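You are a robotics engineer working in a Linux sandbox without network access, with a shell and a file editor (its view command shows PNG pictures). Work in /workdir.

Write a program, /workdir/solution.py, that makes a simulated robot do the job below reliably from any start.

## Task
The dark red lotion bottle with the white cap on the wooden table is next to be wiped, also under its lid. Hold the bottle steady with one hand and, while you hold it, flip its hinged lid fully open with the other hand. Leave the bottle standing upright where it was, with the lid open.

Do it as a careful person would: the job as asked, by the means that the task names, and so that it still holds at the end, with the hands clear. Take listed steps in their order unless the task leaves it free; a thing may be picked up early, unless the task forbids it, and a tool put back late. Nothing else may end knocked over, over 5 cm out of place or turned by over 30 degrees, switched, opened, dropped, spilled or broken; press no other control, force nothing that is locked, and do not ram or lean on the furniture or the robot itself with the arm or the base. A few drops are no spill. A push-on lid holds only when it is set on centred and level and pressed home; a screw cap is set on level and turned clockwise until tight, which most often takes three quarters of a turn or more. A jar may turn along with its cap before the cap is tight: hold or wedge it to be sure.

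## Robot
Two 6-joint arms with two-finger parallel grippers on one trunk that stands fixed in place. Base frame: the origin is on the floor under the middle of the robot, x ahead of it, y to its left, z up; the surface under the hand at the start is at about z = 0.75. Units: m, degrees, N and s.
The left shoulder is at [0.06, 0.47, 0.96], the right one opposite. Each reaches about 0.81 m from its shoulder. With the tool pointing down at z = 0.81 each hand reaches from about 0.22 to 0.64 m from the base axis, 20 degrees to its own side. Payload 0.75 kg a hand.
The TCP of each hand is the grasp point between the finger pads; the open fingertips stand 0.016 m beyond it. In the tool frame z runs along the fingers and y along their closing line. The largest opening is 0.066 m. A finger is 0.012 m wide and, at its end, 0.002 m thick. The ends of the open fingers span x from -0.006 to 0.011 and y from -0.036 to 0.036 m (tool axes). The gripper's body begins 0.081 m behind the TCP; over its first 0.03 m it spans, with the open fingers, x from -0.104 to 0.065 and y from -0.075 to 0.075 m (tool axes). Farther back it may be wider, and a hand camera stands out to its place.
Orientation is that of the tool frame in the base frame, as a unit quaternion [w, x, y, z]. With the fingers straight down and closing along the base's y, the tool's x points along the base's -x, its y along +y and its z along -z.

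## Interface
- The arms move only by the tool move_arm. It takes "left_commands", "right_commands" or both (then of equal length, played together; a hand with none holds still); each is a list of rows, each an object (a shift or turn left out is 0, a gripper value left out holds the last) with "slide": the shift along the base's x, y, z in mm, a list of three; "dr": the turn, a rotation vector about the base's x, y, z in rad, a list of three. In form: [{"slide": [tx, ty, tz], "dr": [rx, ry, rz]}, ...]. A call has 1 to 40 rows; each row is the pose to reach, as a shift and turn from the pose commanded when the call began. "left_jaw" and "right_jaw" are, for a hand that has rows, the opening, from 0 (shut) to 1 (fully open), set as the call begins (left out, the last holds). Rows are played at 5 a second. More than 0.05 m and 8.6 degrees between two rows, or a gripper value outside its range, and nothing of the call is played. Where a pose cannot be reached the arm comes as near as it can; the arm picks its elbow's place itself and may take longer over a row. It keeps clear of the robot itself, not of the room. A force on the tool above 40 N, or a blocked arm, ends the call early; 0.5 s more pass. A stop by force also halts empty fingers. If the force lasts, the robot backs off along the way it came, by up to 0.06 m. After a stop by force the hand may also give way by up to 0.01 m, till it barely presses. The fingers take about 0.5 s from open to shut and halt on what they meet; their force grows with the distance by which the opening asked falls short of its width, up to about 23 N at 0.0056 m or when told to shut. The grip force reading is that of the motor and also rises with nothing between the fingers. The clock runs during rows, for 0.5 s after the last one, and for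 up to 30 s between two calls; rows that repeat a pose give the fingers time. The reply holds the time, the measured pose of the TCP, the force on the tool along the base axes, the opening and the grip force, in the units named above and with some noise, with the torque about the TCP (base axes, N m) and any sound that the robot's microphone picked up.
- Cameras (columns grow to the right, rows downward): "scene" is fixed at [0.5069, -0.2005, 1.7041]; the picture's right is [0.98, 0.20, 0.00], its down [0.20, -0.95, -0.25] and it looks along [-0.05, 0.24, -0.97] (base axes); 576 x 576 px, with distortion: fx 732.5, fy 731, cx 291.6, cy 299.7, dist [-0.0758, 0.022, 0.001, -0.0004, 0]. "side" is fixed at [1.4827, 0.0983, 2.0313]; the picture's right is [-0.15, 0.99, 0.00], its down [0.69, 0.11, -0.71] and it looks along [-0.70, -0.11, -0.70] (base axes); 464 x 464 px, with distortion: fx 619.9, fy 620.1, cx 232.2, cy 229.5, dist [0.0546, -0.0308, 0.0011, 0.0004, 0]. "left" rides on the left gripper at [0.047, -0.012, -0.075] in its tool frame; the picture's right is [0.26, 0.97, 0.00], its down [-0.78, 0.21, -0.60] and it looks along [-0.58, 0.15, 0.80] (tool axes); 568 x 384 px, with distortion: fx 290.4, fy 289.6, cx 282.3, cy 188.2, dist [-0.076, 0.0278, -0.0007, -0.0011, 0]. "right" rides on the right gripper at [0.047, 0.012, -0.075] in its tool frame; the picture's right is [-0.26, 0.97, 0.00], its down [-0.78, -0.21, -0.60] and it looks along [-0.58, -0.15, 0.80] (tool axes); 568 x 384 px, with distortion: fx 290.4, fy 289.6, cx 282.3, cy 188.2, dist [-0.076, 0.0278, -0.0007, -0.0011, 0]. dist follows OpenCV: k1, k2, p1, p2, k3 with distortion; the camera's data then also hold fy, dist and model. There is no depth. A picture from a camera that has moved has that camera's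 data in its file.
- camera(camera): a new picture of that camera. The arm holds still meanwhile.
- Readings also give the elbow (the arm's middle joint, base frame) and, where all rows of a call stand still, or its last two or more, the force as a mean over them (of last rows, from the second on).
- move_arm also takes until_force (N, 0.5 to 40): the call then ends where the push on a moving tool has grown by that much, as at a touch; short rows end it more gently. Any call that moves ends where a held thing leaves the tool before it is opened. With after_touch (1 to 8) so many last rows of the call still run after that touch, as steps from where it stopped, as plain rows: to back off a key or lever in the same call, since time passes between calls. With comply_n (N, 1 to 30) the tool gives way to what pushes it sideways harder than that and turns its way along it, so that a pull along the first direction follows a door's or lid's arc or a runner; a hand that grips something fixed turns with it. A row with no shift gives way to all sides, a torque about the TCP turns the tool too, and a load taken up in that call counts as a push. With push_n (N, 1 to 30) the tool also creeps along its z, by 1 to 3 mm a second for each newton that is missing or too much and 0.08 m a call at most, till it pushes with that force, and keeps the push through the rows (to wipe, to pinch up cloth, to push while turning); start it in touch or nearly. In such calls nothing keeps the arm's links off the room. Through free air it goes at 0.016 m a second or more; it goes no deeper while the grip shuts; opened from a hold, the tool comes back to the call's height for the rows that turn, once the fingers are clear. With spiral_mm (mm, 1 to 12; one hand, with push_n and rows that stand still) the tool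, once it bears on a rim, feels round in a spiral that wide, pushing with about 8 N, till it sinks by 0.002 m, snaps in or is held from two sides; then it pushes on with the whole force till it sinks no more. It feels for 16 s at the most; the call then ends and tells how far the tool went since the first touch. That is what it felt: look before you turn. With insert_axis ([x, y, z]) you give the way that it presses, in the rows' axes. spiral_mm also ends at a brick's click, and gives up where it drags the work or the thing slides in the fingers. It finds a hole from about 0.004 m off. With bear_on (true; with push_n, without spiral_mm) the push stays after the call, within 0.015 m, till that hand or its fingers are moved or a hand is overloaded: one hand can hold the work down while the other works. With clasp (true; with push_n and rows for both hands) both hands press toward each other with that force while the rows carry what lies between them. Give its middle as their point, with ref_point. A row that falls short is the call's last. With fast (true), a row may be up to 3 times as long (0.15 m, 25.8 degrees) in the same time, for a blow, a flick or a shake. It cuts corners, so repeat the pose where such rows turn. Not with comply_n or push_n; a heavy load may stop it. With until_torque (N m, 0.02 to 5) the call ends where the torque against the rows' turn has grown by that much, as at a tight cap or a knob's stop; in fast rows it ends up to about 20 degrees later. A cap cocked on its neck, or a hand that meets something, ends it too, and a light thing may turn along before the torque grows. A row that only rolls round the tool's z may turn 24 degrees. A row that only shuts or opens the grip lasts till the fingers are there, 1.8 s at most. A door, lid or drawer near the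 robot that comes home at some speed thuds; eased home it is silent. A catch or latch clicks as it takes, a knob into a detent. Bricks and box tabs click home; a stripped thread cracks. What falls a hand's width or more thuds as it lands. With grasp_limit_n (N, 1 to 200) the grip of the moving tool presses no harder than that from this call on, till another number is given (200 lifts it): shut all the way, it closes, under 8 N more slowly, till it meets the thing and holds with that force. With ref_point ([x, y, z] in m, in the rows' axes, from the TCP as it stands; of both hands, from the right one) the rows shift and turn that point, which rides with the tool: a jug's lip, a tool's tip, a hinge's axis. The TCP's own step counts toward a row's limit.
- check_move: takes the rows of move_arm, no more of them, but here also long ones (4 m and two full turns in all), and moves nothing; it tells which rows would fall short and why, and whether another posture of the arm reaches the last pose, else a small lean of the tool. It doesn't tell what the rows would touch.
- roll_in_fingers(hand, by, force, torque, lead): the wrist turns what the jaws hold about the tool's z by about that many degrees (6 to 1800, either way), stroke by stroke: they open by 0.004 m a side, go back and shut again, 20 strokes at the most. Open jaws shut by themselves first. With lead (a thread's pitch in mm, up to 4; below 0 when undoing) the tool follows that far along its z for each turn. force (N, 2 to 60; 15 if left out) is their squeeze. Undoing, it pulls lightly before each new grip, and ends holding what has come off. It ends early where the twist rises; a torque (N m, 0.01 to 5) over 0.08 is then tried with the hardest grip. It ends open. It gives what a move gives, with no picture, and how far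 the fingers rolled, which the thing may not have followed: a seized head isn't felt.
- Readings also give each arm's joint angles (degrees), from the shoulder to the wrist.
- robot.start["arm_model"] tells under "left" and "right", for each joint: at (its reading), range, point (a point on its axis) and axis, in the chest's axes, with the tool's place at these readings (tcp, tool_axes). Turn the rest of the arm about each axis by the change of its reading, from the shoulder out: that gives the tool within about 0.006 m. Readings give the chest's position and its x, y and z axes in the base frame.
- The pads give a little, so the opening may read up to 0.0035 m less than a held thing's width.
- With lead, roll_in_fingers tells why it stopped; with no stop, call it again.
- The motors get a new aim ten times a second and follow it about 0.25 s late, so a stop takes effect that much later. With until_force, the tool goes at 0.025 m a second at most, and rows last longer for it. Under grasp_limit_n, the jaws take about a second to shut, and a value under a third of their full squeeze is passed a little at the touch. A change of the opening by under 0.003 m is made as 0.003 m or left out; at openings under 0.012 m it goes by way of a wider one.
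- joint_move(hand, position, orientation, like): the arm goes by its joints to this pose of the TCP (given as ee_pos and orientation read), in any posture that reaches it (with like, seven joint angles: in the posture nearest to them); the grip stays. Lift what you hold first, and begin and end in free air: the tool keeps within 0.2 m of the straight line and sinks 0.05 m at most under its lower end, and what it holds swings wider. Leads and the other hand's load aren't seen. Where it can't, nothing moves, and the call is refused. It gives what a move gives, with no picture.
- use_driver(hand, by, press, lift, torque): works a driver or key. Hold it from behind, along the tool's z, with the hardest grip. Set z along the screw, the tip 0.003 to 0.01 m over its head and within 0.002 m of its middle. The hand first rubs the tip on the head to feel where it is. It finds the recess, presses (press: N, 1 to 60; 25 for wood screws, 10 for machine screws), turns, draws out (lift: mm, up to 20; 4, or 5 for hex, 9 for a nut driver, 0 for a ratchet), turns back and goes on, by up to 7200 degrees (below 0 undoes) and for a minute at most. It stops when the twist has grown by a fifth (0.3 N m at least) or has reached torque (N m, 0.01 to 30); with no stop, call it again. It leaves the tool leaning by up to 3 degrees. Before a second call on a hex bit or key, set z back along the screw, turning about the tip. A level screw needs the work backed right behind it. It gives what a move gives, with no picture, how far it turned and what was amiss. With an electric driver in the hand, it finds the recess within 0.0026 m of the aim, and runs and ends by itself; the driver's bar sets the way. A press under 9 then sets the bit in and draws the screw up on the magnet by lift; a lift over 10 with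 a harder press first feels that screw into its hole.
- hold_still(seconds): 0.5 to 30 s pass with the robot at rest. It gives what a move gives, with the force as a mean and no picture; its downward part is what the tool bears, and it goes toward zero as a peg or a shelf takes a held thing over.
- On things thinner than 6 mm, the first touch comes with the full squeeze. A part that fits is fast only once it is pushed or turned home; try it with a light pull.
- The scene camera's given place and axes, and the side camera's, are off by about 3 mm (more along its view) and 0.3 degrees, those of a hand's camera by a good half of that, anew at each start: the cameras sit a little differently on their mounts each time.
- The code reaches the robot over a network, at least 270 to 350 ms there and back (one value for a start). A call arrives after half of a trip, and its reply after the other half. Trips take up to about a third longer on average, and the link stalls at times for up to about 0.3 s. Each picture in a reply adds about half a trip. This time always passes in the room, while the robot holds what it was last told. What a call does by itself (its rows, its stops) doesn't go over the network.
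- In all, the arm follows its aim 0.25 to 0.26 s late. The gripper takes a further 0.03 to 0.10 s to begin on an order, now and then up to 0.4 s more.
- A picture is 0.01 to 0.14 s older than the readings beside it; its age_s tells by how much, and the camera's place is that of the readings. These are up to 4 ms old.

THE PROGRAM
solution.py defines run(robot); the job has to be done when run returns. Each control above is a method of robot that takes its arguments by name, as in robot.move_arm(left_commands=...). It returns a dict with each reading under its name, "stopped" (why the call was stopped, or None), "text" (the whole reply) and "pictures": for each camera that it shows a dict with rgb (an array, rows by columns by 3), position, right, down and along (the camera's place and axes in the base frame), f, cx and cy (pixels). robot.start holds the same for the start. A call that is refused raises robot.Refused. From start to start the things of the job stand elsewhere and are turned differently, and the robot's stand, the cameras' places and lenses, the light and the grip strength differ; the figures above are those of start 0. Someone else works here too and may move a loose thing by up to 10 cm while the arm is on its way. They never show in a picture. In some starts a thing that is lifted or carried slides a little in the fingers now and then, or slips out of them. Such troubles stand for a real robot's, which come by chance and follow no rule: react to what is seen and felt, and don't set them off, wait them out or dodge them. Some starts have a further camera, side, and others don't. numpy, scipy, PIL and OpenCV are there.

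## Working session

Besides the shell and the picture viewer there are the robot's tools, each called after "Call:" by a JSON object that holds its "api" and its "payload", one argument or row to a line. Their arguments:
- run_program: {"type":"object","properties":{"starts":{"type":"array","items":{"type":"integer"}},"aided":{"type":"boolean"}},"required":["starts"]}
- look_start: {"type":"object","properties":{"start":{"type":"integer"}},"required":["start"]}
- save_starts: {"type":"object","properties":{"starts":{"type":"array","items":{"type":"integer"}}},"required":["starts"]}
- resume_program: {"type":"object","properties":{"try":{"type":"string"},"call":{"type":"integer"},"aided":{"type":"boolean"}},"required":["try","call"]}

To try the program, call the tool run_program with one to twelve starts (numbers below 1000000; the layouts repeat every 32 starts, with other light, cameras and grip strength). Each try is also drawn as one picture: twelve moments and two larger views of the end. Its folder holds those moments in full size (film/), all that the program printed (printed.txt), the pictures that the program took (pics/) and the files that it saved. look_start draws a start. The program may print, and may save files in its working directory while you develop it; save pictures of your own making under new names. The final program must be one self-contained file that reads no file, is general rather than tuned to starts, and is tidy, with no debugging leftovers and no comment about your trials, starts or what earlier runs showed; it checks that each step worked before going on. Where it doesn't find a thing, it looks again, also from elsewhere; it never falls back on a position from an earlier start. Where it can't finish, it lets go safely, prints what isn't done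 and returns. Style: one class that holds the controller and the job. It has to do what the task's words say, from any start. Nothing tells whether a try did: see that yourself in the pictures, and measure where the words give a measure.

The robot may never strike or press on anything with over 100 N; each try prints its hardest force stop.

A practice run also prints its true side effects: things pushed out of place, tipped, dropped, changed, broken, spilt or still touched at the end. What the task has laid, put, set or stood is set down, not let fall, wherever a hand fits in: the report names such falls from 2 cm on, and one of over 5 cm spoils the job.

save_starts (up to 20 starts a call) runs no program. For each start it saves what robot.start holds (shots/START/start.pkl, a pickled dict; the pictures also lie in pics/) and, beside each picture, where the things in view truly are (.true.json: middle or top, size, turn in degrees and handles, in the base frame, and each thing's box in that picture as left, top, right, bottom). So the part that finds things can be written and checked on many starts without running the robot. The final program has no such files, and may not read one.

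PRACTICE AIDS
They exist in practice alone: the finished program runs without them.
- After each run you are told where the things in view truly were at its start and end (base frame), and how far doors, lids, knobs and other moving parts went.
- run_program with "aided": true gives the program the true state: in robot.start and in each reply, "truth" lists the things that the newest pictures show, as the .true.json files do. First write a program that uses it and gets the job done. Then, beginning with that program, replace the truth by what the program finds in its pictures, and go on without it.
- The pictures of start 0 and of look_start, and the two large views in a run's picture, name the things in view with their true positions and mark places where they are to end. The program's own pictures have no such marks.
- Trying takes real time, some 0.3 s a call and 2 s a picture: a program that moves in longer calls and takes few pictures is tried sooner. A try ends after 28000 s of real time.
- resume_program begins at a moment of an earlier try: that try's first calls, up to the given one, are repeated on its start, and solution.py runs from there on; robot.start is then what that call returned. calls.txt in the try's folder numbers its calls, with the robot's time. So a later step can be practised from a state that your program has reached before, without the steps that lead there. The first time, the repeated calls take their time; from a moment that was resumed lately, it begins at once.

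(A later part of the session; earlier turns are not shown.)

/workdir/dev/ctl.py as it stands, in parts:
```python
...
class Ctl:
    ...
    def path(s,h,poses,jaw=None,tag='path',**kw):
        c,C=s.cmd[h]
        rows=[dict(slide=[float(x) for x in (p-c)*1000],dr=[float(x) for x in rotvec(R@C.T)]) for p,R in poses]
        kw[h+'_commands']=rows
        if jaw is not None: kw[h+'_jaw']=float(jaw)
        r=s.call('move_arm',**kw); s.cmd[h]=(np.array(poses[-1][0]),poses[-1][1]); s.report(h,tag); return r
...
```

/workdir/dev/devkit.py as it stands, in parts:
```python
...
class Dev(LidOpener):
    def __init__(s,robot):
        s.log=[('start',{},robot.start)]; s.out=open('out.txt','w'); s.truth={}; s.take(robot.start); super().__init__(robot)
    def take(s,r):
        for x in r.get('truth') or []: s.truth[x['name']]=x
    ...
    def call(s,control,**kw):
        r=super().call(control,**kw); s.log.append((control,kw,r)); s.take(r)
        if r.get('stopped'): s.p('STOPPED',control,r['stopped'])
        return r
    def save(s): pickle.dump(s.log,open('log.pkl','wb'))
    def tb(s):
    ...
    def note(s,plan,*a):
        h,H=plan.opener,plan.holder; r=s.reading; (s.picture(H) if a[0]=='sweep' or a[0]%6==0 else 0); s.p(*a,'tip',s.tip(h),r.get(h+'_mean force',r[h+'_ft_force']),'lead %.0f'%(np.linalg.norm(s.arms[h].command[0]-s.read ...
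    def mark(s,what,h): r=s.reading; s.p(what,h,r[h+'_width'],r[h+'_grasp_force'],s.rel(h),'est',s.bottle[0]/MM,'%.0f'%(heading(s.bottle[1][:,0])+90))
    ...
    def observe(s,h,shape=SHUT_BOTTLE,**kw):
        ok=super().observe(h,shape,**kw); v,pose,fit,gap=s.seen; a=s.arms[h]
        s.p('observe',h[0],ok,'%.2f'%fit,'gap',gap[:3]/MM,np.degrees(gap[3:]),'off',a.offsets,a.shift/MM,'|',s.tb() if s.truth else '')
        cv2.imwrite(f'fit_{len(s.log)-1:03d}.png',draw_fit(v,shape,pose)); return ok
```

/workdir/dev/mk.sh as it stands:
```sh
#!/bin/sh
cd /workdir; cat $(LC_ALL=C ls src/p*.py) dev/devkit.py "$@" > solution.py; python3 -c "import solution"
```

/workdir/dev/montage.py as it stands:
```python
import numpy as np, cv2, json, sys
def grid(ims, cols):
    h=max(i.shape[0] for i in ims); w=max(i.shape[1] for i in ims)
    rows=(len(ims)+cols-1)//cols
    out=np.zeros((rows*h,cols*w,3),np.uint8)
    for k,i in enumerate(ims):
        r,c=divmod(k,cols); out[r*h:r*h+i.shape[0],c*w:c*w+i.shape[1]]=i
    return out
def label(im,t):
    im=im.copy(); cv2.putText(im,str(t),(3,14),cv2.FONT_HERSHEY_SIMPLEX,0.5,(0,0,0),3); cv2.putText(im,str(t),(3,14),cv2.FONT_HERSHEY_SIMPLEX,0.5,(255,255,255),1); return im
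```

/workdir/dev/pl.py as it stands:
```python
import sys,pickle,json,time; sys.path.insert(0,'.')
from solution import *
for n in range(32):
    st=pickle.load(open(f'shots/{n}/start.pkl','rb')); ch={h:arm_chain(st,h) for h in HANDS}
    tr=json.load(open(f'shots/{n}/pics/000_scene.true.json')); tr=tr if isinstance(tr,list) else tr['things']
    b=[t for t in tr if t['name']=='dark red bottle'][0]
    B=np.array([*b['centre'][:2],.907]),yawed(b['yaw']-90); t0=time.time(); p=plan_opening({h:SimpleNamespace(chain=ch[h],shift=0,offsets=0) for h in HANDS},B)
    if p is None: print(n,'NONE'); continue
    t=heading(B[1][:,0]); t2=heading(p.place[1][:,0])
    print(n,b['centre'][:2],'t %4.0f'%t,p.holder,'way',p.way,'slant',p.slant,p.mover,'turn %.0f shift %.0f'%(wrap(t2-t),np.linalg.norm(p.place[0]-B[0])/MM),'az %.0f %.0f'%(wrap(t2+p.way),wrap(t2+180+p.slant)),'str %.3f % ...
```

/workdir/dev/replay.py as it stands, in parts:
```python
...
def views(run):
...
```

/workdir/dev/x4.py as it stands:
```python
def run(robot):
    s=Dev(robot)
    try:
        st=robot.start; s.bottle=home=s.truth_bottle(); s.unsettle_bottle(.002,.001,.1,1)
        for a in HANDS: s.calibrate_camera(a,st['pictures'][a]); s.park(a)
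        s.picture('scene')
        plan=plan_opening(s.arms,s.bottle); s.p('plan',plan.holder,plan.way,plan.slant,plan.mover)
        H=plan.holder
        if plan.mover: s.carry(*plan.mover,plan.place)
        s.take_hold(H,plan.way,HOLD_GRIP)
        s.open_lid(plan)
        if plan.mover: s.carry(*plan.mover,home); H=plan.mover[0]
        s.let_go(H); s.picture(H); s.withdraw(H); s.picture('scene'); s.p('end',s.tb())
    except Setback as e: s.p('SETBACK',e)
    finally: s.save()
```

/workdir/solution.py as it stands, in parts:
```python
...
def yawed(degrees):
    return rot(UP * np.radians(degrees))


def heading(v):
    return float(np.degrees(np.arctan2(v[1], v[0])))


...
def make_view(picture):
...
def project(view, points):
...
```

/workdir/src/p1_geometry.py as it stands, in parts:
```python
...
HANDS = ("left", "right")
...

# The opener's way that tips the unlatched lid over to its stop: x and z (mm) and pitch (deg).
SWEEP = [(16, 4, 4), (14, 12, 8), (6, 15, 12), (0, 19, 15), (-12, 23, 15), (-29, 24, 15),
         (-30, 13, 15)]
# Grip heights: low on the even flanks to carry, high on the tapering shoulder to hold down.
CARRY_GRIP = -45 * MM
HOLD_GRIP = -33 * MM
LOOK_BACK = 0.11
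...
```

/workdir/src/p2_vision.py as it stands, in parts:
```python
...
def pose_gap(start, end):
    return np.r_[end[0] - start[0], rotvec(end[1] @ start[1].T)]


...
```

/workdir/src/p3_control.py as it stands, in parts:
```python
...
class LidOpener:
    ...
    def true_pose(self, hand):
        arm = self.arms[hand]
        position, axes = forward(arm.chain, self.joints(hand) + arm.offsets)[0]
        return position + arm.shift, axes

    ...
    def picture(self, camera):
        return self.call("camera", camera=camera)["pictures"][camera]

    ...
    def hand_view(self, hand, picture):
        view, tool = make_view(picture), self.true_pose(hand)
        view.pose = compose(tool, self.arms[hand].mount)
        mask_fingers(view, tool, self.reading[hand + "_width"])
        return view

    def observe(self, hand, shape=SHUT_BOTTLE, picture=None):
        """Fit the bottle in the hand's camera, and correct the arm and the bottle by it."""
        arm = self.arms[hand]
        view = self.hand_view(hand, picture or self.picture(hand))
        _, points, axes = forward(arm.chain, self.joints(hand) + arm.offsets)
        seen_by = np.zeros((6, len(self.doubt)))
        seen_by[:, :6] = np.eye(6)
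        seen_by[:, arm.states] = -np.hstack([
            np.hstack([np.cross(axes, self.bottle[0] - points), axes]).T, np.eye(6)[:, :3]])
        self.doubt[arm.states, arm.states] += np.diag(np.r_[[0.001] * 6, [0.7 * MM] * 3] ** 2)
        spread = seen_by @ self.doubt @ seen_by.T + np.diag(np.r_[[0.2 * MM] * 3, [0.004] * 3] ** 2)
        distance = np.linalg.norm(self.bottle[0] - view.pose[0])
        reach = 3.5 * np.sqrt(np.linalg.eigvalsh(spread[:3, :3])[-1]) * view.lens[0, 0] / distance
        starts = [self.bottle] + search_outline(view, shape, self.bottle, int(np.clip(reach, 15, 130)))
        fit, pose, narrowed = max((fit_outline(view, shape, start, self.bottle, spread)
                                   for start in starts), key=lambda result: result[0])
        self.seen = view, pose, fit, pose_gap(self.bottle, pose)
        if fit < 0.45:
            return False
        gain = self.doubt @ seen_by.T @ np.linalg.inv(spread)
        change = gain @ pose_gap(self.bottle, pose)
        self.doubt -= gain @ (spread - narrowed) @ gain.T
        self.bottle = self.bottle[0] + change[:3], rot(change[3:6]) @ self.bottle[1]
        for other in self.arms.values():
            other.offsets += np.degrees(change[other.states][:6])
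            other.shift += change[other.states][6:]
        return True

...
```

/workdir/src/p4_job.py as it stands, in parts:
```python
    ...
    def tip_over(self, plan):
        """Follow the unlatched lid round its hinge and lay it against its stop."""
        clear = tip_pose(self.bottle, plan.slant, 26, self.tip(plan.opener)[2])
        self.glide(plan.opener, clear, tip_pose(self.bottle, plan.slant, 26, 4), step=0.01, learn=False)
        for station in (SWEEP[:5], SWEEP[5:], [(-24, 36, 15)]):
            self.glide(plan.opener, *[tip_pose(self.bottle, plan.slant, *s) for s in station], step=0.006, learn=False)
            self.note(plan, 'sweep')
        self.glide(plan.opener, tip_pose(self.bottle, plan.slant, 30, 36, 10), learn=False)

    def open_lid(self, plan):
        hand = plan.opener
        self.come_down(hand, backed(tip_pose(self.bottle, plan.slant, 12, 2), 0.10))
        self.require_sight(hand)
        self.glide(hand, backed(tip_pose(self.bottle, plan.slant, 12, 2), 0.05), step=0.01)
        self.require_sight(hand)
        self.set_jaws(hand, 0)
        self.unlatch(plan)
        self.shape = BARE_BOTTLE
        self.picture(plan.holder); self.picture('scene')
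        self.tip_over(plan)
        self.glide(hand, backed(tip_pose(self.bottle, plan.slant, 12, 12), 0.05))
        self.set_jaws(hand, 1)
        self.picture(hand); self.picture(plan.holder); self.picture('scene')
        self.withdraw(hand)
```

```bash
cd /workdir && for d in runs/012_start3 runs/012_start23; do echo "== $d"; sed 's/  */ /g; s/\[ /[/g' $d/out.txt | grep -v sweep | sed -n '/grip left 0.04/,$p;/^1[0-3] /p' | cut -c1-170 | head -32 ; done
```

```text
== runs/012_start3
10 observe l True 0.85 gap [0.1 0.3 -0.8] [-0.3 -0.1 -0.0] off [-0.8 0.5 0.4 2.5 -0.6 4.2] [7.7 3.9 4.0] | c=[0.476, -0.046, 0.83] y=15 t=0 lid=-0.0
11 move l 6 t 19.7 err [0.6 0.3 2.2] F [-6.7, 7.2, 0.2] w 0.0661 0.0
12 move l 1 t 21.3 err [-0.6 -2.9 -0.9] F [-9.0, 9.6, 2.5] w 0.0661 0.1
13 move l 1 t 23.0 err [-0.9 -0.2 -1.2] F [-8.6, 8.4, 0.1] w 0.0661 0.2
17 grip left 0.0431 18.4 [2.1 -0.3 -27.6] est [476.3 -45.6 906.8] 17
19 move r 7 t 36.6 err [0.3 1.9 0.2] F [-5.3, -1.1, 0.4] w 0.0661 0.1
20 observe r True 0.85 gap [4.3 3.3 -15.7] [-3.6 0.6 -0.4] off [-0.1 0.0 -0.0 2.4 -2.1 -1.6] [-2.2 -3.1 -2.3] | c=[0.477, -0.045, 0.83] y=16 t=1 lid=-0.0
21 move r 6 t 40.0 err [0.1 0.9 -0.7] F [7.6, 3.0, -2.2] w 0.0661 0.0
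22 observe r True 0.78 gap [0.4 0.9 -1.0] [0.1 0.2 0.8] off [-0.1 -0.2 -0.1 2.5 -1.5 -1.4] [-5.5 -4.7 -2.1] | c=[0.477, -0.045, 0.83] y=16 t=1 lid=-0.0
24 move r 6 t 45.9 err [-0.3 -1.4 1.0] F [-12.8, -5.4, 1.9] w 0.0 17.1
25 move r 1 t 47.5 err [-0.2 -0.3 2.1] F [-17.1, -6.6, 3.8] w 0.0 16.7
26 move r 1 t 49.1 err [0.1 -0.3 -1.4] F [-10.0, -3.0, 1.4] w 0.0 17.4
27 move r 7 t 51.9 err [1.9 -0.8 -3.2] F [16.7, 4.4, -7.6] w 0.0 16.7
29 6.0 tip [9.1 -0.2 -0.5] [6.85, 1.84, -5.43] lead 24 holder [3.0 1.6 -26.0] [-4.6, 5.18, 4.93] 0.0417 c=[0.478, -0.045, 0.83] y=16 t=1 lid=0.1
30 9.0 tip [9.4 -0.2 -0.6] [13.16, 4.13, -8.71] lead 29 holder [3.4 1.6 -26.2] [-4.56, 4.78, 7.3] 0.0417 c=[0.478, -0.045, 0.83] y=16 t=1 lid=0.1
32 12.0 tip [9.1 0.1 0.3] [5.48, 2.01, -9.58] lead 34 holder [3.5 1.9 -25.6] [5.11, -4.36, 7.45] 0.0417 c=[0.479, -0.046, 0.831] y=16 t=2 lid=0.3
33 15.0 tip [8.4 -0.4 0.6] [-7.0, -2.98, -10.62] lead 41 holder [3.6 1.8 -25.3] [1.3, -0.81, 11.09] 0.0417 c=[0.48, -0.046, 0.831] y=16 t=3 lid=0.4
35 18.0 tip [8.0 -0.4 0.9] [8.56, 3.97, -16.09] lead 47 holder [3.8 2.3 -25.2] [4.76, -4.78, 13.38] 0.0414 c=[0.481, -0.046, 0.831] y=16 t=4 lid=0.4
36 21.0 tip [7.6 -0.4 0.9] [0.44, 0.01, -17.44] lead 54 holder [3.7 2.1 -25.3] [-6.36, 4.68, 18.44] 0.0417 c=[0.481, -0.046, 0.831] y=16 t=4 lid=0.5
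38 24.0 tip [7.0 -0.5 1.3] [-11.17, -3.48, -18.6] lead 59 holder [3.7 2.0 -25.5] [1.51, -3.82, 19.53] 0.0417 c=[0.481, -0.046, 0.831] y=16 t=4 lid=1.1
39 27.0 tip [6.6 5.2 35.9] [-2.68, -0.61, -7.07] lead 32 holder [3.0 3.4 -26.2] [0.06, -1.55, 21.57] 0.042 c=[0.482, -0.045, 0.831] y=15 t=5 lid=141.5
43 move r 7 t 73.2 err [1.8 -0.6 0.2] F [-0.2, -0.1, -0.3] w 0.0 17.1
44 move r 11 t 76.8 err [0.2 0.0 1.0] F [-11.4, -4.7, -3.1] w 0.0 17.6
46 move r 5 t 79.7 err [0.9 -0.5 -0.9] F [-10.1, -7.5, 1.0] w 0.0 16.2
48 move r 5 t 82.6 err [-1.1 0.0 1.4] F [14.1, 8.0, -2.8] w 0.0 17.5
50 move r 4 t 85.3 err [1.0 0.2 -0.2] F [6.4, 2.8, 0.8] w 0.0 16.6
51 move r 3 t 87.4 err [-0.5 -0.6 0.2] F [-6.0, -1.0, 1.9] w 0.0 16.6
56 move r 14 t 95.8 err [0.4 -2.8 2.0] F [-9.1, -2.0, -3.4] w 0.0658 0.0
60 move l 6 t 106.6 err [1.0 -0.2 3.1] F [3.2, -3.6, -5.1] w 0.0661 0.0
62 move l 16 t 111.9 err [0.0 1.3 4.5] F [-1.2, 0.5, -2.4] w 0.0661 0.1
64 end c=[0.486, -0.05, 0.83] y=16 t=0 lid=150.0
== runs/012_start23
10 observe l True 0.71 gap [0.5 0.3 -0.5] [0.2 -0.1 -0.0] off [0.3 -0.0 -0.1 -1.2 -1.0 -0.4] [-2.8 -2.2 -5.2] | c=[0.545, 0.014, 0.83] y=80 t=0 lid=-0.0
11 move l 6 t 20.8 err [-0.2 1.4 -0.4] F [-7.2, 8.2, 2.4] w 0.0659 0.0
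24 grip left 0.0484 26.9 [-1.2 0.2 -33.8] est [544.2 14.3 907.1] 11
26 move r 7 t 54.5 err [-0.6 0.8 0.9] F [-2.9, -0.9, 0.9] w 0.0659 0.0
27 observe r True 0.81 gap [-17.9 15.4 -20.6] [-3.7 -2.5 2.6] off [-0.8 -0.0 0.0 3.8 -1.1 1.4] [2.0 -8.1 0.9] | c=[0.548, 0.018, 0.83] y=10 t=0 lid=-0.0
28 move r 7 t 58.2 err [0.1 0.1 1.7] F [-0.2, 0.5, -0.4] w 0.0659 0.0
29 observe r True 0.73 gap [0.8 -0.3 0.7] [-1.0 0.2 -0.3] off [-0.7 0.1 -0.0 4.7 -1.5 1.0] [1.5 -9.5 -3.1] | c=[0.548, 0.018, 0.83] y=10 t=0 lid=-0.0
31 move r 6 t 64.2 err [-0.1 0.5 -1.0] F [1.4, 1.2, -0.8] w 0.0 20.5
32 move r 7 t 67.0 err [1.3 -0.2 -4.9] F [8.1, 5.0, -4.7] w 0.0 20.3
34 6.0 tip [9.4 -0.6 -1.6] [4.94, 2.86, -4.04] lead 28 holder [-1.7 0.8 -33.7] [6.98, -3.2, 2.15] 0.0484 c=[0.548, 0.018, 0.83] y=11 t=0 lid=-0.0
35 9.0 tip [9.6 -1.0 -1.1] [6.32, 4.13, -6.7] lead 36 holder [-1.4 0.3 -33.9] [-0.31, 0.7, 7.05] 0.0484 c=[0.548, 0.018, 0.83] y=11 t=0 lid=0.1
37 12.0 tip [10.0 -1.7 -0.6] [0.59, 1.05, -9.03] lead 44 holder [-0.7 -0.1 -33.5] [11.27, -6.16, 6.9] 0.048 c=[0.548, 0.017, 0.83] y=11 t=1 lid=0.3
38 15.0 tip [9.2 -3.2 -0.1] [-4.9, -2.31, -10.72] lead 52 holder [-0.9 -1.2 -33.0] [-4.99, 2.65, 13.06] 0.048 c=[0.547, 0.017, 0.831] y=10 t=2 lid=0.3
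40 18.0 tip [8.1 -4.6 0.5] [-12.36, -5.52, -12.99] lead 59 holder [-0.6 -2.4 -32.5] [-7.02, 3.07, 16.12] 0.048 c=[0.547, 0.016, 0.831] y=10 t=3 lid=0.5
41 21.0 tip [8.1 -5.1 1.0] [-7.88, -3.17, -16.04] lead 67 holder [-0.1 -2.6 -32.3] [4.53, -3.58, 16.45] 0.048 c=[0.547, 0.015, 0.831] y=10 t=4 lid=0.6
43 24.0 tip [7.2 -6.1 1.0] [11.64, 7.62, -21.94] lead 76 holder [-0.4 -3.3 -32.1] [-5.98, 1.24, 20.99] 0.048 c=[0.547, 0.015, 0.831] y=9 t=4 lid=0.7
44 27.0 tip [6.7 -3.2 47.0] [0.74, 1.16, -9.08] lead 39 holder [-0.9 -2.0 -32.8] [-3.59, 0.09, 22.98] 0.048 c=[0.547, 0.016, 0.831] y=10 t=4 lid=141.2
48 move r 8 t 88.9 err [0.1 1.1 0.8] F [-1.4, 0.5, 0.3] w 0.0 20.3
49 move r 11 t 92.6 err [0.3 0.8 1.2] F [-3.2, -2.0, 0.7] w 0.0 19.9
51 move r 5 t 95.6 err [-0.0 0.0 1.7] F [12.4, 7.1, 0.4] w 0.0 20.2
53 move r 4 t 98.4 err [0.3 -0.8 -1.5] F [17.0, 12.4, -2.6] w 0.0 19.4
55 move r 4 t 101.1 err [-0.5 -0.9 -0.3] F [12.6, 8.3, -2.4] w 0.0 20.0
56 move r 3 t 103.1 err [0.1 -2.0 -0.5] F [0.2, 0.9, -0.3] w 0.0 19.9
61 move r 14 t 111.3 err [0.5 -0.3 0.2] F [6.8, 1.0, -4.1] w 0.0655 0.1
65 move l 6 t 122.3 err [-0.1 -0.6 -0.8] F [2.4, 0.1, -4.2] w 0.0659 0.2
66 observe l True 0.79 gap [1.8 -4.6 -0.5] [-0.0 0.1 0.4] off [0.4 -0.1 -0.1 -1.3 -1.1 -0.2] [-1.8 -0.4 -4.2] | c=[0.55, 0.012, 0.83] y=10 t=0 lid=147.7
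67 move l 7 t 126.0 err [0.5 -0.4 -0.6] F [-2.6, 1.5, 1.0] w 0.0659 0.2
70 observe l True 0.69 gap [-0.5 -0.6 0.6] [-0.2 -0.3 0.2] off [0.4 -0.1 -0.1 -1.3 -1.2 -0.2] [-1.8 -0.4 -4.3] | c=[0.549, 0.012, 0.83] y=9 t=0 lid=147.7
70 grip left 0.053 26.7 [-0.1 0.3 -46.0] est [545.3 10.4 907.2] 11
71 move l 18 t 135.9 err [0.2 -0.7 1.3] F [-6.8, 9.6, 2.0] w 0.053 27.0
72 carried left 0.053 27.0 [0.3 0.2 -44.8] est [544.2 14.1 907.2] 80
75 move l 6 t 144.4 err [-0.6 1.0 -1.7] F [1.7, -0.9, -4.5] w 0.0659 0.1
```

```bash
cd /workdir && cat > dev/sc.py <<'E'
import sys,pickle,json,glob,os; sys.path.insert(0,'.'); sys.path.insert(0,'dev')
from solution import *
from montage import *
def shot(n):
    st=pickle.load(open(f'shots/{n}/start.pkl','rb'))
    tr=json.load(open(f'shots/{n}/pics/000_scene.true.json')); tr=tr if isinstance(tr,list) else tr['things']
    b=[t for t in tr if t['name']=='dark red bottle']
    return st,(np.array([*b[0]['centre'][:2],.907]),yawed(b[0]['yaw']-90)) if b else None
def run_scenes(pat='runs/01*'):
    for run in sorted(glob.glob(pat)):
        if not os.path.exists(run+'/log.pkl'): continue
        log=pickle.load(open(run+'/log.pkl','rb')); truth={}
        for i,(c,kw,r) in enumerate(log):
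            for x in r.get('truth') or []: truth[x['name']]=x
            if c=='camera' and kw['camera']=='scene' and 'dark red bottle' in truth:
                b=truth['dark red bottle']
                yield run,i,len(log),r['pictures']['scene'],(np.array([*b['centre'][:2],.907]),yawed(b['yaw']-90)),truth.get("dark red bottle's flip lid",{}).get('now')
def crop(pic,B,r=45,sc=4):
    v=make_view(pic); c=project(v,B[0]-[0,0,.03]); A=np.float32([[sc,0,(r-c[0])*sc],[0,sc,(r-c[1])*sc]])
    im=cv2.warpAffine(v.rgb[:,:,::-1],A,(2*r*sc,)*2,flags=cv2.INTER_CUBIC); return im,v,A
if __name__=='__main__':
    ims=[]
    for run,i,n,pic,B,lid in run_scenes('runs/012*'):
        if i==3 or i==n-1: ims.append(label(crop(pic,B,40,3)[0],f'{run[-7:]} t{heading(B[1][:,0]):.0f} lid{lid}'))
    for n in (6,7,8,9,10,11,12,13):
        st,B=shot(n); ims.append(label(crop(st['pictures']['scene'],B,40,3)[0],f'{n} t{heading(B[1][:,0]):.0f}'))
    cv2.imwrite('v/a.png',grid(ims,6))
E
python3 dev/sc.py
```

```text
(no output)
```

View /workdir/v/a.png

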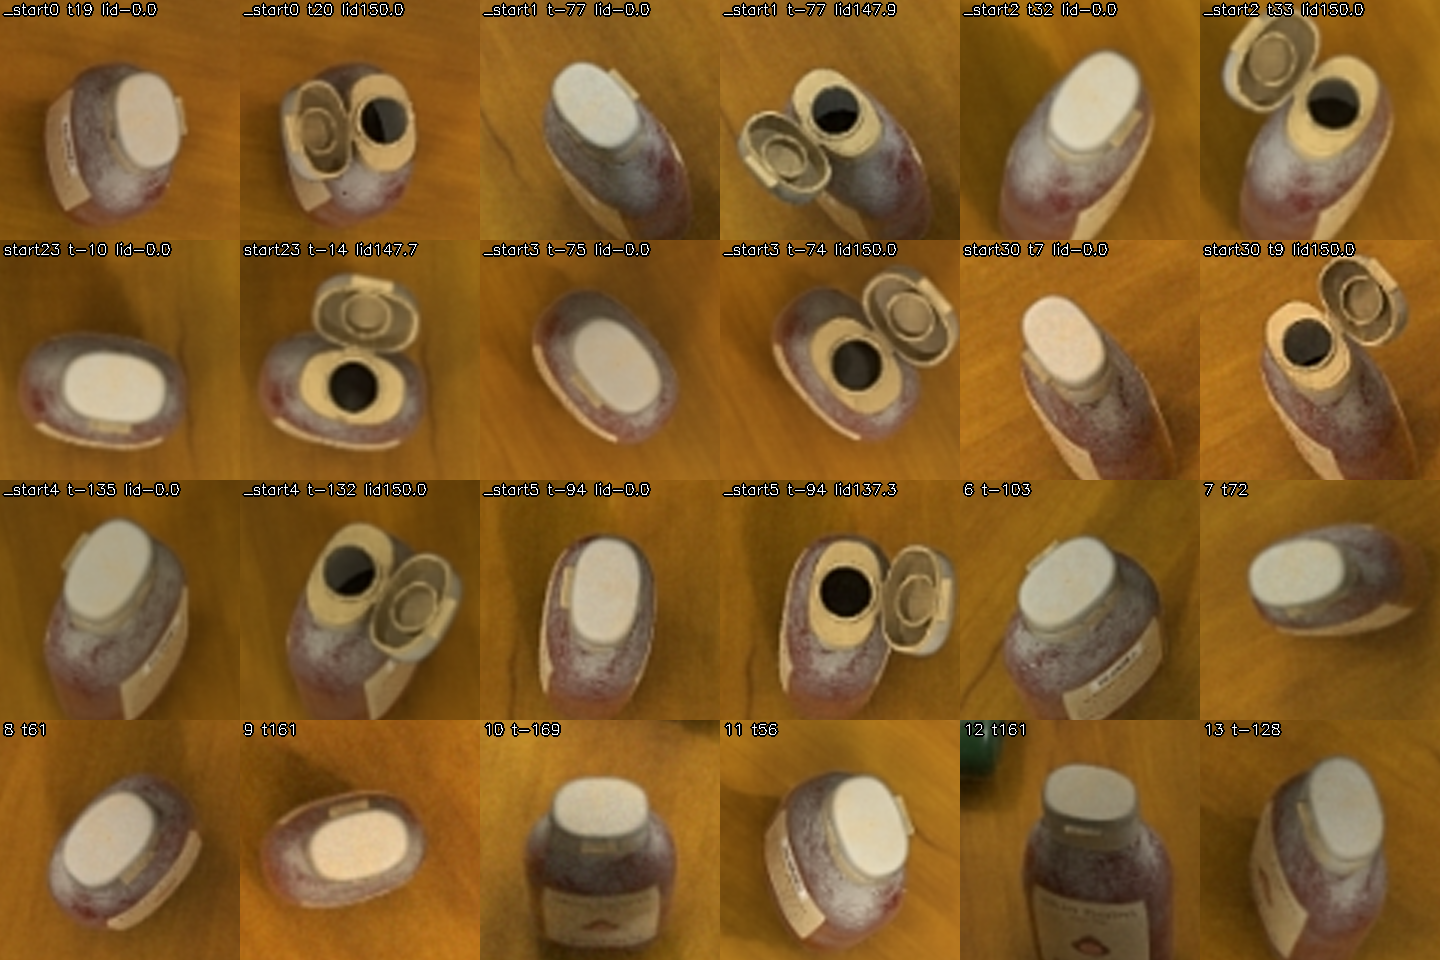

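```bash
cd /workdir && ls runs/012_start0 && python3 - <<'E'
p='src/p1_geometry.py'; s=open(p).read()
a=s.index("# The opener's way that tips"); b=s.index("# Grip heights")
s=s[:a]+'''# The opener's way, as x and z (mm) and pitch (deg) of its fingertips: it follows the unlatched
# lid round the hinge, then comes down on the lid's far edge to lay it against its stop.
SWEEP = [(18, 3, 4), (14, 12, 8), (6, 15, 12), (0, 19, 15), (-12, 23, 15), (-24, 24, 15),
         (-21, 34, 15), (-29, 34, 15), (-39, 21, 13), (-39, 16, 13)]
'''+s[b:]
s=s.replace("HOLD_GRIP = -33","HOLD_GRIP = -34")
open(p,'w').write(s)
p='src/p4_job.py'; s=open(p).read()
s=s.replace("(SWEEP[:5], SWEEP[5:], [(-24, 36, 15)])","(SWEEP[:6], SWEEP[6:], [(-34, 36, 15)])")
s=s.replace("self.picture(plan.holder); self.picture('scene')\n        self.tip_over","self.picture(plan.holder); self.picture('scene'); self.picture(hand)\n        self.tip_over")
open(p,'w').write(s)
p='src/p3_control.py'; s=open(p).read()
s=s.replace("self.seen = view, pose, fit, pose_gap(self.bottle, pose)","self.seen = view, pose, fit, pose_gap(self.bottle, pose); self.prior = self.bottle, spread")
open(p,'w').write(s)
p='dev/devkit.py'; s=open(p).read()
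s=s.replace("s.log.append((control,kw,r)); s.take(r)","s.log.append((control,kw,r)); s.take(r)\n        if control=='camera' and s.bottle is not None and kw['camera'] in HANDS:\n            v=s.hand_view(kw['camera'],r['pictures'][kw['camera']]); s.views[len(s.log)-1]=dict(cam=v.pose,tool=s.true_pose(kw['camera']),width=s.reading[kw['camera']+'_width'],bottle=s.bottle)")
s=s.replace("s.truth={};","s.truth={}; s.views={};").replace("def save(s): pickle.dump(s.log,open('log.pkl','wb'))","def save(s): pickle.dump(s.log,open('log.pkl','wb')); pickle.dump(s.views,open('views.pkl','wb'))")
s=s.replace("a=s.arms[h]\n","a=s.arms[h]; s.views[len(s.log)-1].update(spread=s.prior[1],pose=pose,fit=fit)\n")
s=s.replace("(s.picture(H) if a[0]=='sweep' or a[0]%6==0 else 0)","(s.picture(H) if a[0]=='sweep' else 0)")
open(p,'w').write(s)
E
sh dev/mk.sh dev/x4.py; python3 dev/pl.py | awk '{ $2="";$3=""; print }' | cut -c1-130 | grep -v None
```

```text
calls.txt
film
film.png
fit_006.png
fit_008.png
fit_010.png
fit_014.png
fit_020.png
fit_024.png
fit_027.png
fit_029.png
fit_063.png
fit_068.png
log.pkl
out.txt
pics
printed.txt
solution.py
0   t 19 right way 0 slant 15 ('right', 0) turn 60 shift 90 az 79 -86 str 0.509 0.546 0.569 cost 2.72 0.3s
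2   t 32 right way 0 slant 10 ('right', 0) turn 30 shift 0 az 62 -108 str 0.503 0.543 0.537 cost 1.51 0.1s
5   t -94 left way 90 slant 0 ('left', 90) turn -20 shift 30 az -24 66 str 0.404 0.510 0.567 cost 1.18 0.1s
7   t 72 right way 0 slant 10 ('right', 0) turn 10 shift 90 az 82 -88 str 0.519 0.542 0.567 cost 2.04 0.2s
14   t -34 left way 0 slant -10 ('left', 0) turn -40 shift 0 az -74 96 str 0.524 0.532 0.541 cost 1.63 0.1s
18   t 38 right way 0 slant 5 ('right', 0) turn 40 shift 0 az 78 -97 str 0.494 0.535 0.553 cost 1.56 0.1s
19   t -24 left way 0 slant -15 ('left', 0) turn -50 shift 0 az -74 91 str 0.515 0.538 0.551 cost 1.84 0.2s
22   t -45 left way 0 slant -5 ('left', 0) turn -40 shift 0 az -85 90 str 0.499 0.540 0.569 cost 1.58 0.1s
23   t -10 left way 0 slant -10 ('left', 0) turn -70 shift 0 az -80 90 str 0.524 0.550 0.571 cost 2.02 0.2s
25   t -55 left way 0 slant -10 ('left', 0) turn -40 shift 0 az -95 75 str 0.523 0.527 0.571 cost 1.67 0.1s
28   t -62 left way 90 slant 0 ('left', 90) turn -50 shift 30 az -22 68 str 0.438 0.508 0.562 cost 1.74 0.2s
30   t 7 right way 0 slant 10 ('right', 0) turn 80 shift 90 az 87 -83 str 0.533 0.533 0.564 cost 2.82 0.3s
31   t 93 right way -90 slant 0 ('right', -90) turn 20 shift 60 az 23 -67 str 0.470 0.519 0.572 cost 1.49 0.1s
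```

Call:
{"api": "run_program", "payload": {
  "starts": [37,38,39,40,41,42,43,44,46,47,48,49],
  "aided": true
}}

```text
start 37: the program ran to its end; ended at 158 s after 84 calls; force stops 0; side effects: none; picture: runs/013_start37/film.png
truly, at the start (base frame, m): dark red bottle middle [0.522, 0.131, 0.83], turned -4.0 degrees; dark red bottle's flip lid middle [0.522, 0.131, 0.912], turned to -0.0 degrees (shut 0.0, open 150.0)
truly, at the end (base frame, m): dark red bottle middle [0.516, 0.128, 0.83], turned -1.0 degrees; dark red bottle's flip lid middle [0.517, 0.153, 0.909], turned to 149.9 degrees (shut 0.0, open 150.0)
truly, parts that move: dark red bottle's flip lid turns from 0 (shut) to 150 (open) degrees: -0 at the start, -0 to 149.9 on the way, 149.9 at the end; dark green bottle's flip lid turns from 0 (shut) to 150 (open) degrees: -0 at the start, -0 to -0 on the way, -0 at the end; lilac bottle's flip lid turns from 0 (shut) to 150 (open) degrees: -0 at the start, -0 to -0 on the way, -0 at the end

start 38: the program ran to its end; ended at 113 s after 57 calls; force stops 0; side effects: none; picture: runs/013_start38/film.png
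truly, at the start (base frame, m): dark red bottle middle [0.467, 0.087, 0.83], turned -13.0 degrees; dark red bottle's flip lid middle [0.467, 0.087, 0.912], turned to -0.0 degrees (shut 0.0, open 150.0); dark green bottle's flip lid middle [0.644, 0.221, 0.77], turned to -0.0 degrees (shut 0.0, open 150.0); dark green bottle middle [0.623, 0.141, 0.77], turned 166.0 degrees; lilac bottle's flip lid middle [0.71, 0.198, 0.767], turned to -0.0 degrees (shut 0.0, open 150.0); lilac bottle middle [0.691, 0.125, 0.767], turned -14.0 degrees
truly, at the end (base frame, m): dark red bottle middle [0.461, 0.085, 0.83], turned -11.0 degrees; dark red bottle's flip lid middle [0.465, 0.11, 0.909], turned to 150.0 degrees (shut 0.0, open 150.0); small trash bin middle [0.58, -0.5, 0.831], turned -60.0 degrees
truly, parts that move: dark red bottle's flip lid turns from 0 (shut) to 150 (open) degrees: -0 at the start, -0 to 150 on the way, 150 at the end; dark green bottle's flip lid turns from 0 (shut) to 150 (open) degrees: -0 at the start, -0 to -0 on the way, -0 at the end; lilac bottle's flip lid turns from 0 (shut) to 150 (open) degrees: -0 at the start, -0 to -0 on the way, -0 at the end

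start 39: the program ran to its end; ended at 154 s after 75 calls; force stops 0; side effects: none; picture: runs/013_start39/film.png
truly, at the start (base frame, m): dark red bottle middle [0.615, -0.072, 0.83], turned 162.0 degrees; dark red bottle's flip lid middle [0.615, -0.072, 0.912], turned to -0.0 degrees (shut 0.0, open 150.0)
truly, at the end (base frame, m): dark red bottle middle [0.615, -0.073, 0.83], turned 162.0 degrees; dark red bottle's flip lid middle [0.607, -0.097, 0.909], turned to 150.0 degrees (shut 0.0, open 150.0)
truly, parts that move: dark red bottle's flip lid turns from 0 (shut) to 150 (open) degrees: -0 at the start, -0 to 150 on the way, 150 at the end; dark green bottle's flip lid turns from 0 (shut) to 150 (open) degrees: -0 at the start, -0 to -0 on the way, -0 at the end; lilac bottle's flip lid turns from 0 (shut) to 150 (open) degrees: -0 at the start, -0 to -0 on the way, -0 at the end; beige bottle's flip lid turns from 0 (shut) to 150 (open) degrees: -0 at the start, -0 to -0 on the way, -0 at the end

start 40: the program ran to its end; ended at 106 s after 53 calls; force stops 0; side effects: none; picture: runs/013_start40/film.png
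truly, at the start (base frame, m): dark red bottle middle [0.569, 0.035, 0.83], turned 151.0 degrees; dark red bottle's flip lid middle [0.569, 0.035, 0.912], turned to -0.0 degrees (shut 0.0, open 150.0); dark green bottle middle [0.623, 0.191, 0.77], turned 166.0 degrees; dark green bottle's flip lid middle [0.644, 0.271, 0.77], turned to -0.0 degrees (shut 0.0, open 150.0); lilac bottle middle [0.691, 0.175, 0.767], turned -14.0 degrees; lilac bottle's flip lid middle [0.71, 0.248, 0.767], turned to -0.0 degrees (shut 0.0, open 150.0)
truly, at the end (base frame, m): dark red bottle middle [0.576, 0.04, 0.83], turned 151.0 degrees; dark red bottle's flip lid middle [0.564, 0.018, 0.909], turned to 150.0 degrees (shut 0.0, open 150.0); small trash bin middle [0.58, -0.45, 0.831], turned -60.0 degrees
truly, parts that move: dark red bottle's flip lid turns from 0 (shut) to 150 (open) degrees: -0 at the start, -0 to 150 on the way, 150 at the end; dark green bottle's flip lid turns from 0 (shut) to 150 (open) degrees: -0 at the start, -0 to -0 on the way, -0 at the end; lilac bottle's flip lid turns from 0 (shut) to 150 (open) degrees: -0 at the start, -0 to -0 on the way, -0 at the end; beige bottle's flip lid turns from 0 (shut) to 150 (open) degrees: -0 at the start, -0 to -0 on the way, -0 at the end

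start 41: the program ran to its end; ended at 107 s after 56 calls; force stops 0; side effects: none; picture: runs/013_start41/film.png
truly, at the start (base frame, m): dark red bottle middle [0.55, -0.018, 0.83], turned -109.0 degrees; dark red bottle's flip lid middle [0.55, -0.018, 0.912], turned to -0.0 degrees (shut 0.0, open 150.0); dark green bottle middle [0.623, 0.141, 0.77], turned 166.0 degrees; dark green bottle's flip lid middle [0.644, 0.221, 0.77], turned to -0.0 degrees (shut 0.0, open 150.0)
truly, at the end (base frame, m): dark red bottle middle [0.553, -0.021, 0.83], turned -110.0 degrees; dark red bottle's flip lid middle [0.577, -0.029, 0.909], turned to 150.0 degrees (shut 0.0, open 150.0); small trash bin middle [0.58, -0.5, 0.831], turned -60.0 degrees
truly, parts that move: dark red bottle's flip lid turns from 0 (shut) to 150 (open) degrees: -0 at the start, -0 to 150 on the way, 150 at the end; dark green bottle's flip lid turns from 0 (shut) to 150 (open) degrees: -0 at the start, -0 to -0 on the way, -0 at the end; lilac bottle's flip lid turns from 0 (shut) to 150 (open) degrees: -0 at the start, -0 to -0 on the way, -0 at the end

start 42: the program ran to its end; ended at 104 s after 55 calls; force stops 0; side effects: none; picture: runs/013_start42/film.png
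truly, at the start (base frame, m): dark red bottle middle [0.482, 0.112, 0.83], turned -79.0 degrees; dark red bottle's flip lid middle [0.482, 0.112, 0.912], turned to -0.0 degrees (shut 0.0, open 150.0); dark green bottle middle [0.623, 0.141, 0.77], turned 166.0 degrees; dark green bottle's flip lid middle [0.644, 0.221, 0.77], turned to -0.0 degrees (shut 0.0, open 150.0); lilac bottle middle [0.691, 0.125, 0.767], turned -14.0 degrees
truly, at the end (base frame, m): dark red bottle middle [0.484, 0.116, 0.83], turned -79.0 degrees; dark red bottle's flip lid middle [0.509, 0.121, 0.909], turned to 150.0 degrees (shut 0.0, open 150.0); small trash bin middle [0.58, -0.5, 0.831], turned -60.0 degrees
truly, parts that move: dark red bottle's flip lid turns from 0 (shut) to 150 (open) degrees: -0 at the start, -0 to 150 on the way, 150 at the end; dark green bottle's flip lid turns from 0 (shut) to 150 (open) degrees: -0 at the start, -0 to -0 on the way, -0 at the end; lilac bottle's flip lid turns from 0 (shut) to 150 (open) degrees: -0 at the start, -0 to -0 on the way, -0 at the end

start 43: the program ran to its end; ended at 102 s after 53 calls; force stops 0; side effects: none; picture: runs/013_start43/film.png
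truly, at the start (base frame, m): dark red bottle middle [0.488, 0.011, 0.83], turned 146.0 degrees; dark red bottle's flip lid middle [0.488, 0.011, 0.912], turned to -0.0 degrees (shut 0.0, open 150.0); dark green bottle middle [0.623, 0.141, 0.77], turned 166.0 degrees; dark green bottle's flip lid middle [0.644, 0.221, 0.77], turned to -0.0 degrees (shut 0.0, open 150.0)
truly, at the end (base frame, m): dark red bottle middle [0.488, 0.012, 0.83], turned 146.0 degrees; dark red bottle's flip lid middle [0.474, -0.009, 0.909], turned to 150.0 degrees (shut 0.0, open 150.0); small trash bin middle [0.58, -0.5, 0.831], turned -60.0 degrees
truly, parts that move: dark red bottle's flip lid turns from 0 (shut) to 150 (open) degrees: -0 at the start, -0 to 150 on the way, 150 at the end; dark green bottle's flip lid turns from 0 (shut) to 150 (open) degrees: -0 at the start, -0 to -0 on the way, -0 at the end; lilac bottle's flip lid turns from 0 (shut) to 150 (open) degrees: -0 at the start, -0 to -0 on the way, -0 at the end

start 44: the program ran to its end; ended at 102 s after 54 calls; force stops 0; side effects: none; picture: runs/013_start44/film.png
truly, at the start (base frame, m): dark red bottle middle [0.542, 0.086, 0.83], turned -109.0 degrees; dark red bottle's flip lid middle [0.542, 0.086, 0.912], turned to -0.0 degrees (shut 0.0, open 150.0)
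truly, at the end (base frame, m): dark red bottle middle [0.545, 0.084, 0.83], turned -110.0 degrees; dark red bottle's flip lid middle [0.569, 0.076, 0.909], turned to 150.0 degrees (shut 0.0, open 150.0)
truly, parts that move: dark red bottle's flip lid turns from 0 (shut) to 150 (open) degrees: -0 at the start, -0 to 150 on the way, 150 at the end; dark green bottle's flip lid turns from 0 (shut) to 150 (open) degrees: -0 at the start, -0 to -0 on the way, -0 at the end; lilac bottle's flip lid turns from 0 (shut) to 150 (open) degrees: -0 at the start, -0 to -0 on the way, -0 at the end

start 46: the program ran to its end; ended at 148 s after 75 calls; force stops 0; side effects: none; picture: runs/013_start46/film.png
truly, at the start (base frame, m): dark red bottle middle [0.525, -0.04, 0.83], turned 56.0 degrees; dark red bottle's flip lid middle [0.525, -0.04, 0.912], turned to -0.0 degrees (shut 0.0, open 150.0)
truly, at the end (base frame, m): dark red bottle middle [0.522, -0.043, 0.83], turned 50.0 degrees; dark red bottle's flip lid middle [0.503, -0.026, 0.909], turned to 150.0 degrees (shut 0.0, open 150.0); small trash bin middle [0.58, -0.5, 0.831], turned -60.0 degrees
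truly, parts that move: dark red bottle's flip lid turns from 0 (shut) to 150 (open) degrees: -0 at the start, -0 to 150 on the way, 150 at the end; dark green bottle's flip lid turns from 0 (shut) to 150 (open) degrees: -0 at the start, -0 to -0 on the way, -0 at the end; lilac bottle's flip lid turns from 0 (shut) to 150 (open) degrees: -0 at the start, -0 to -0 on the way, -0 at the end; beige bottle's flip lid turns from 0 (shut) to 150 (open) degrees: -0 at the start, -0 to -0 on the way, -0 at the end; olive bottle's flip lid turns from 0 (shut) to 150 (open) degrees: -0 at the start, -0 to -0 on the way, -0 at the end

start 47: the program ran to its end; ended at 119 s after 62 calls; force stops 0; side effects: none; picture: runs/013_start47/film.png
truly, at the start (base frame, m): dark red bottle middle [0.571, -0.008, 0.83], turned -134.0 degrees; dark red bottle's flip lid middle [0.571, -0.008, 0.912], turned to -0.0 degrees (shut 0.0, open 150.0)
truly, at the end (base frame, m): dark red bottle middle [0.551, -0.006, 0.83], turned -132.0 degrees; dark red bottle's flip lid middle [0.569, -0.023, 0.909], turned to 150.0 degrees (shut 0.0, open 150.0)
truly, parts that move: dark red bottle's flip lid turns from 0 (shut) to 150 (open) degrees: -0 at the start, -0 to 150 on the way, 150 at the end; dark green bottle's flip lid turns from 0 (shut) to 150 (open) degrees: -0 at the start, -0 to -0 on the way, -0 at the end; lilac bottle's flip lid turns from 0 (shut) to 150 (open) degrees: -0 at the start, -0 to -0 on the way, -0 at the end

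start 48: the program ran to its end; ended at 107 s after 54 calls; force stops 0; side effects: none; picture: runs/013_start48/film.png
truly, at the start (base frame, m): dark red bottle middle [0.541, 0.015, 0.83], turned 29.0 degrees; dark red bottle's flip lid middle [0.541, 0.015, 0.912], turned to -0.0 degrees (shut 0.0, open 150.0)
truly, at the end (base frame, m): dark red bottle middle [0.542, 0.016, 0.83], turned 30.0 degrees; dark red bottle's flip lid middle [0.529, 0.038, 0.909], turned to 150.0 degrees (shut 0.0, open 150.0)
truly, parts that move: dark red bottle's flip lid turns from 0 (shut) to 150 (open) degrees: -0 at the start, -0 to 150 on the way, 150 at the end; dark green bottle's flip lid turns from 0 (shut) to 150 (open) degrees: -0 at the start, -0 to -0 on the way, -0 at the end; lilac bottle's flip lid turns from 0 (shut) to 150 (open) degrees: -0 at the start, -0 to -0 on the way, -0 at the end; beige bottle's flip lid turns from 0 (shut) to 150 (open) degrees: -0 at the start, -0 to -0 on the way, -0 at the end

start 49: the program ran to its end; ended at 107 s after 57 calls; force stops 0; side effects: none; picture: runs/013_start49/film.png
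truly, at the start (base frame, m): dark red bottle middle [0.464, 0.093, 0.83], turned 28.0 degrees; dark red bottle's flip lid middle [0.464, 0.093, 0.912], turned to -0.0 degrees (shut 0.0, open 150.0); dark green bottle middle [0.623, 0.141, 0.77], turned 166.0 degrees; dark green bottle's flip lid middle [0.644, 0.221, 0.77], turned to -0.0 degrees (shut 0.0, open 150.0)
truly, at the end (base frame, m): dark red bottle middle [0.466, 0.087, 0.83], turned 28.0 degrees; dark red bottle's flip lid middle [0.454, 0.109, 0.91], turned to 146.8 degrees (shut 0.0, open 150.0); small trash bin middle [0.58, -0.5, 0.831], turned -60.0 degrees
truly, parts that move: dark red bottle's flip lid turns from 0 (shut) to 150 (open) degrees: -0 at the start, -0 to 146.8 on the way, 146.8 at the end; dark green bottle's flip lid turns from 0 (shut) to 150 (open) degrees: -0 at the start, -0 to -0 on the way, -0 at the end; lilac bottle's flip lid turns from 0 (shut) to 150 (open) degrees: -0 at the start, -0 to -0 on the way, -0 at the end
```

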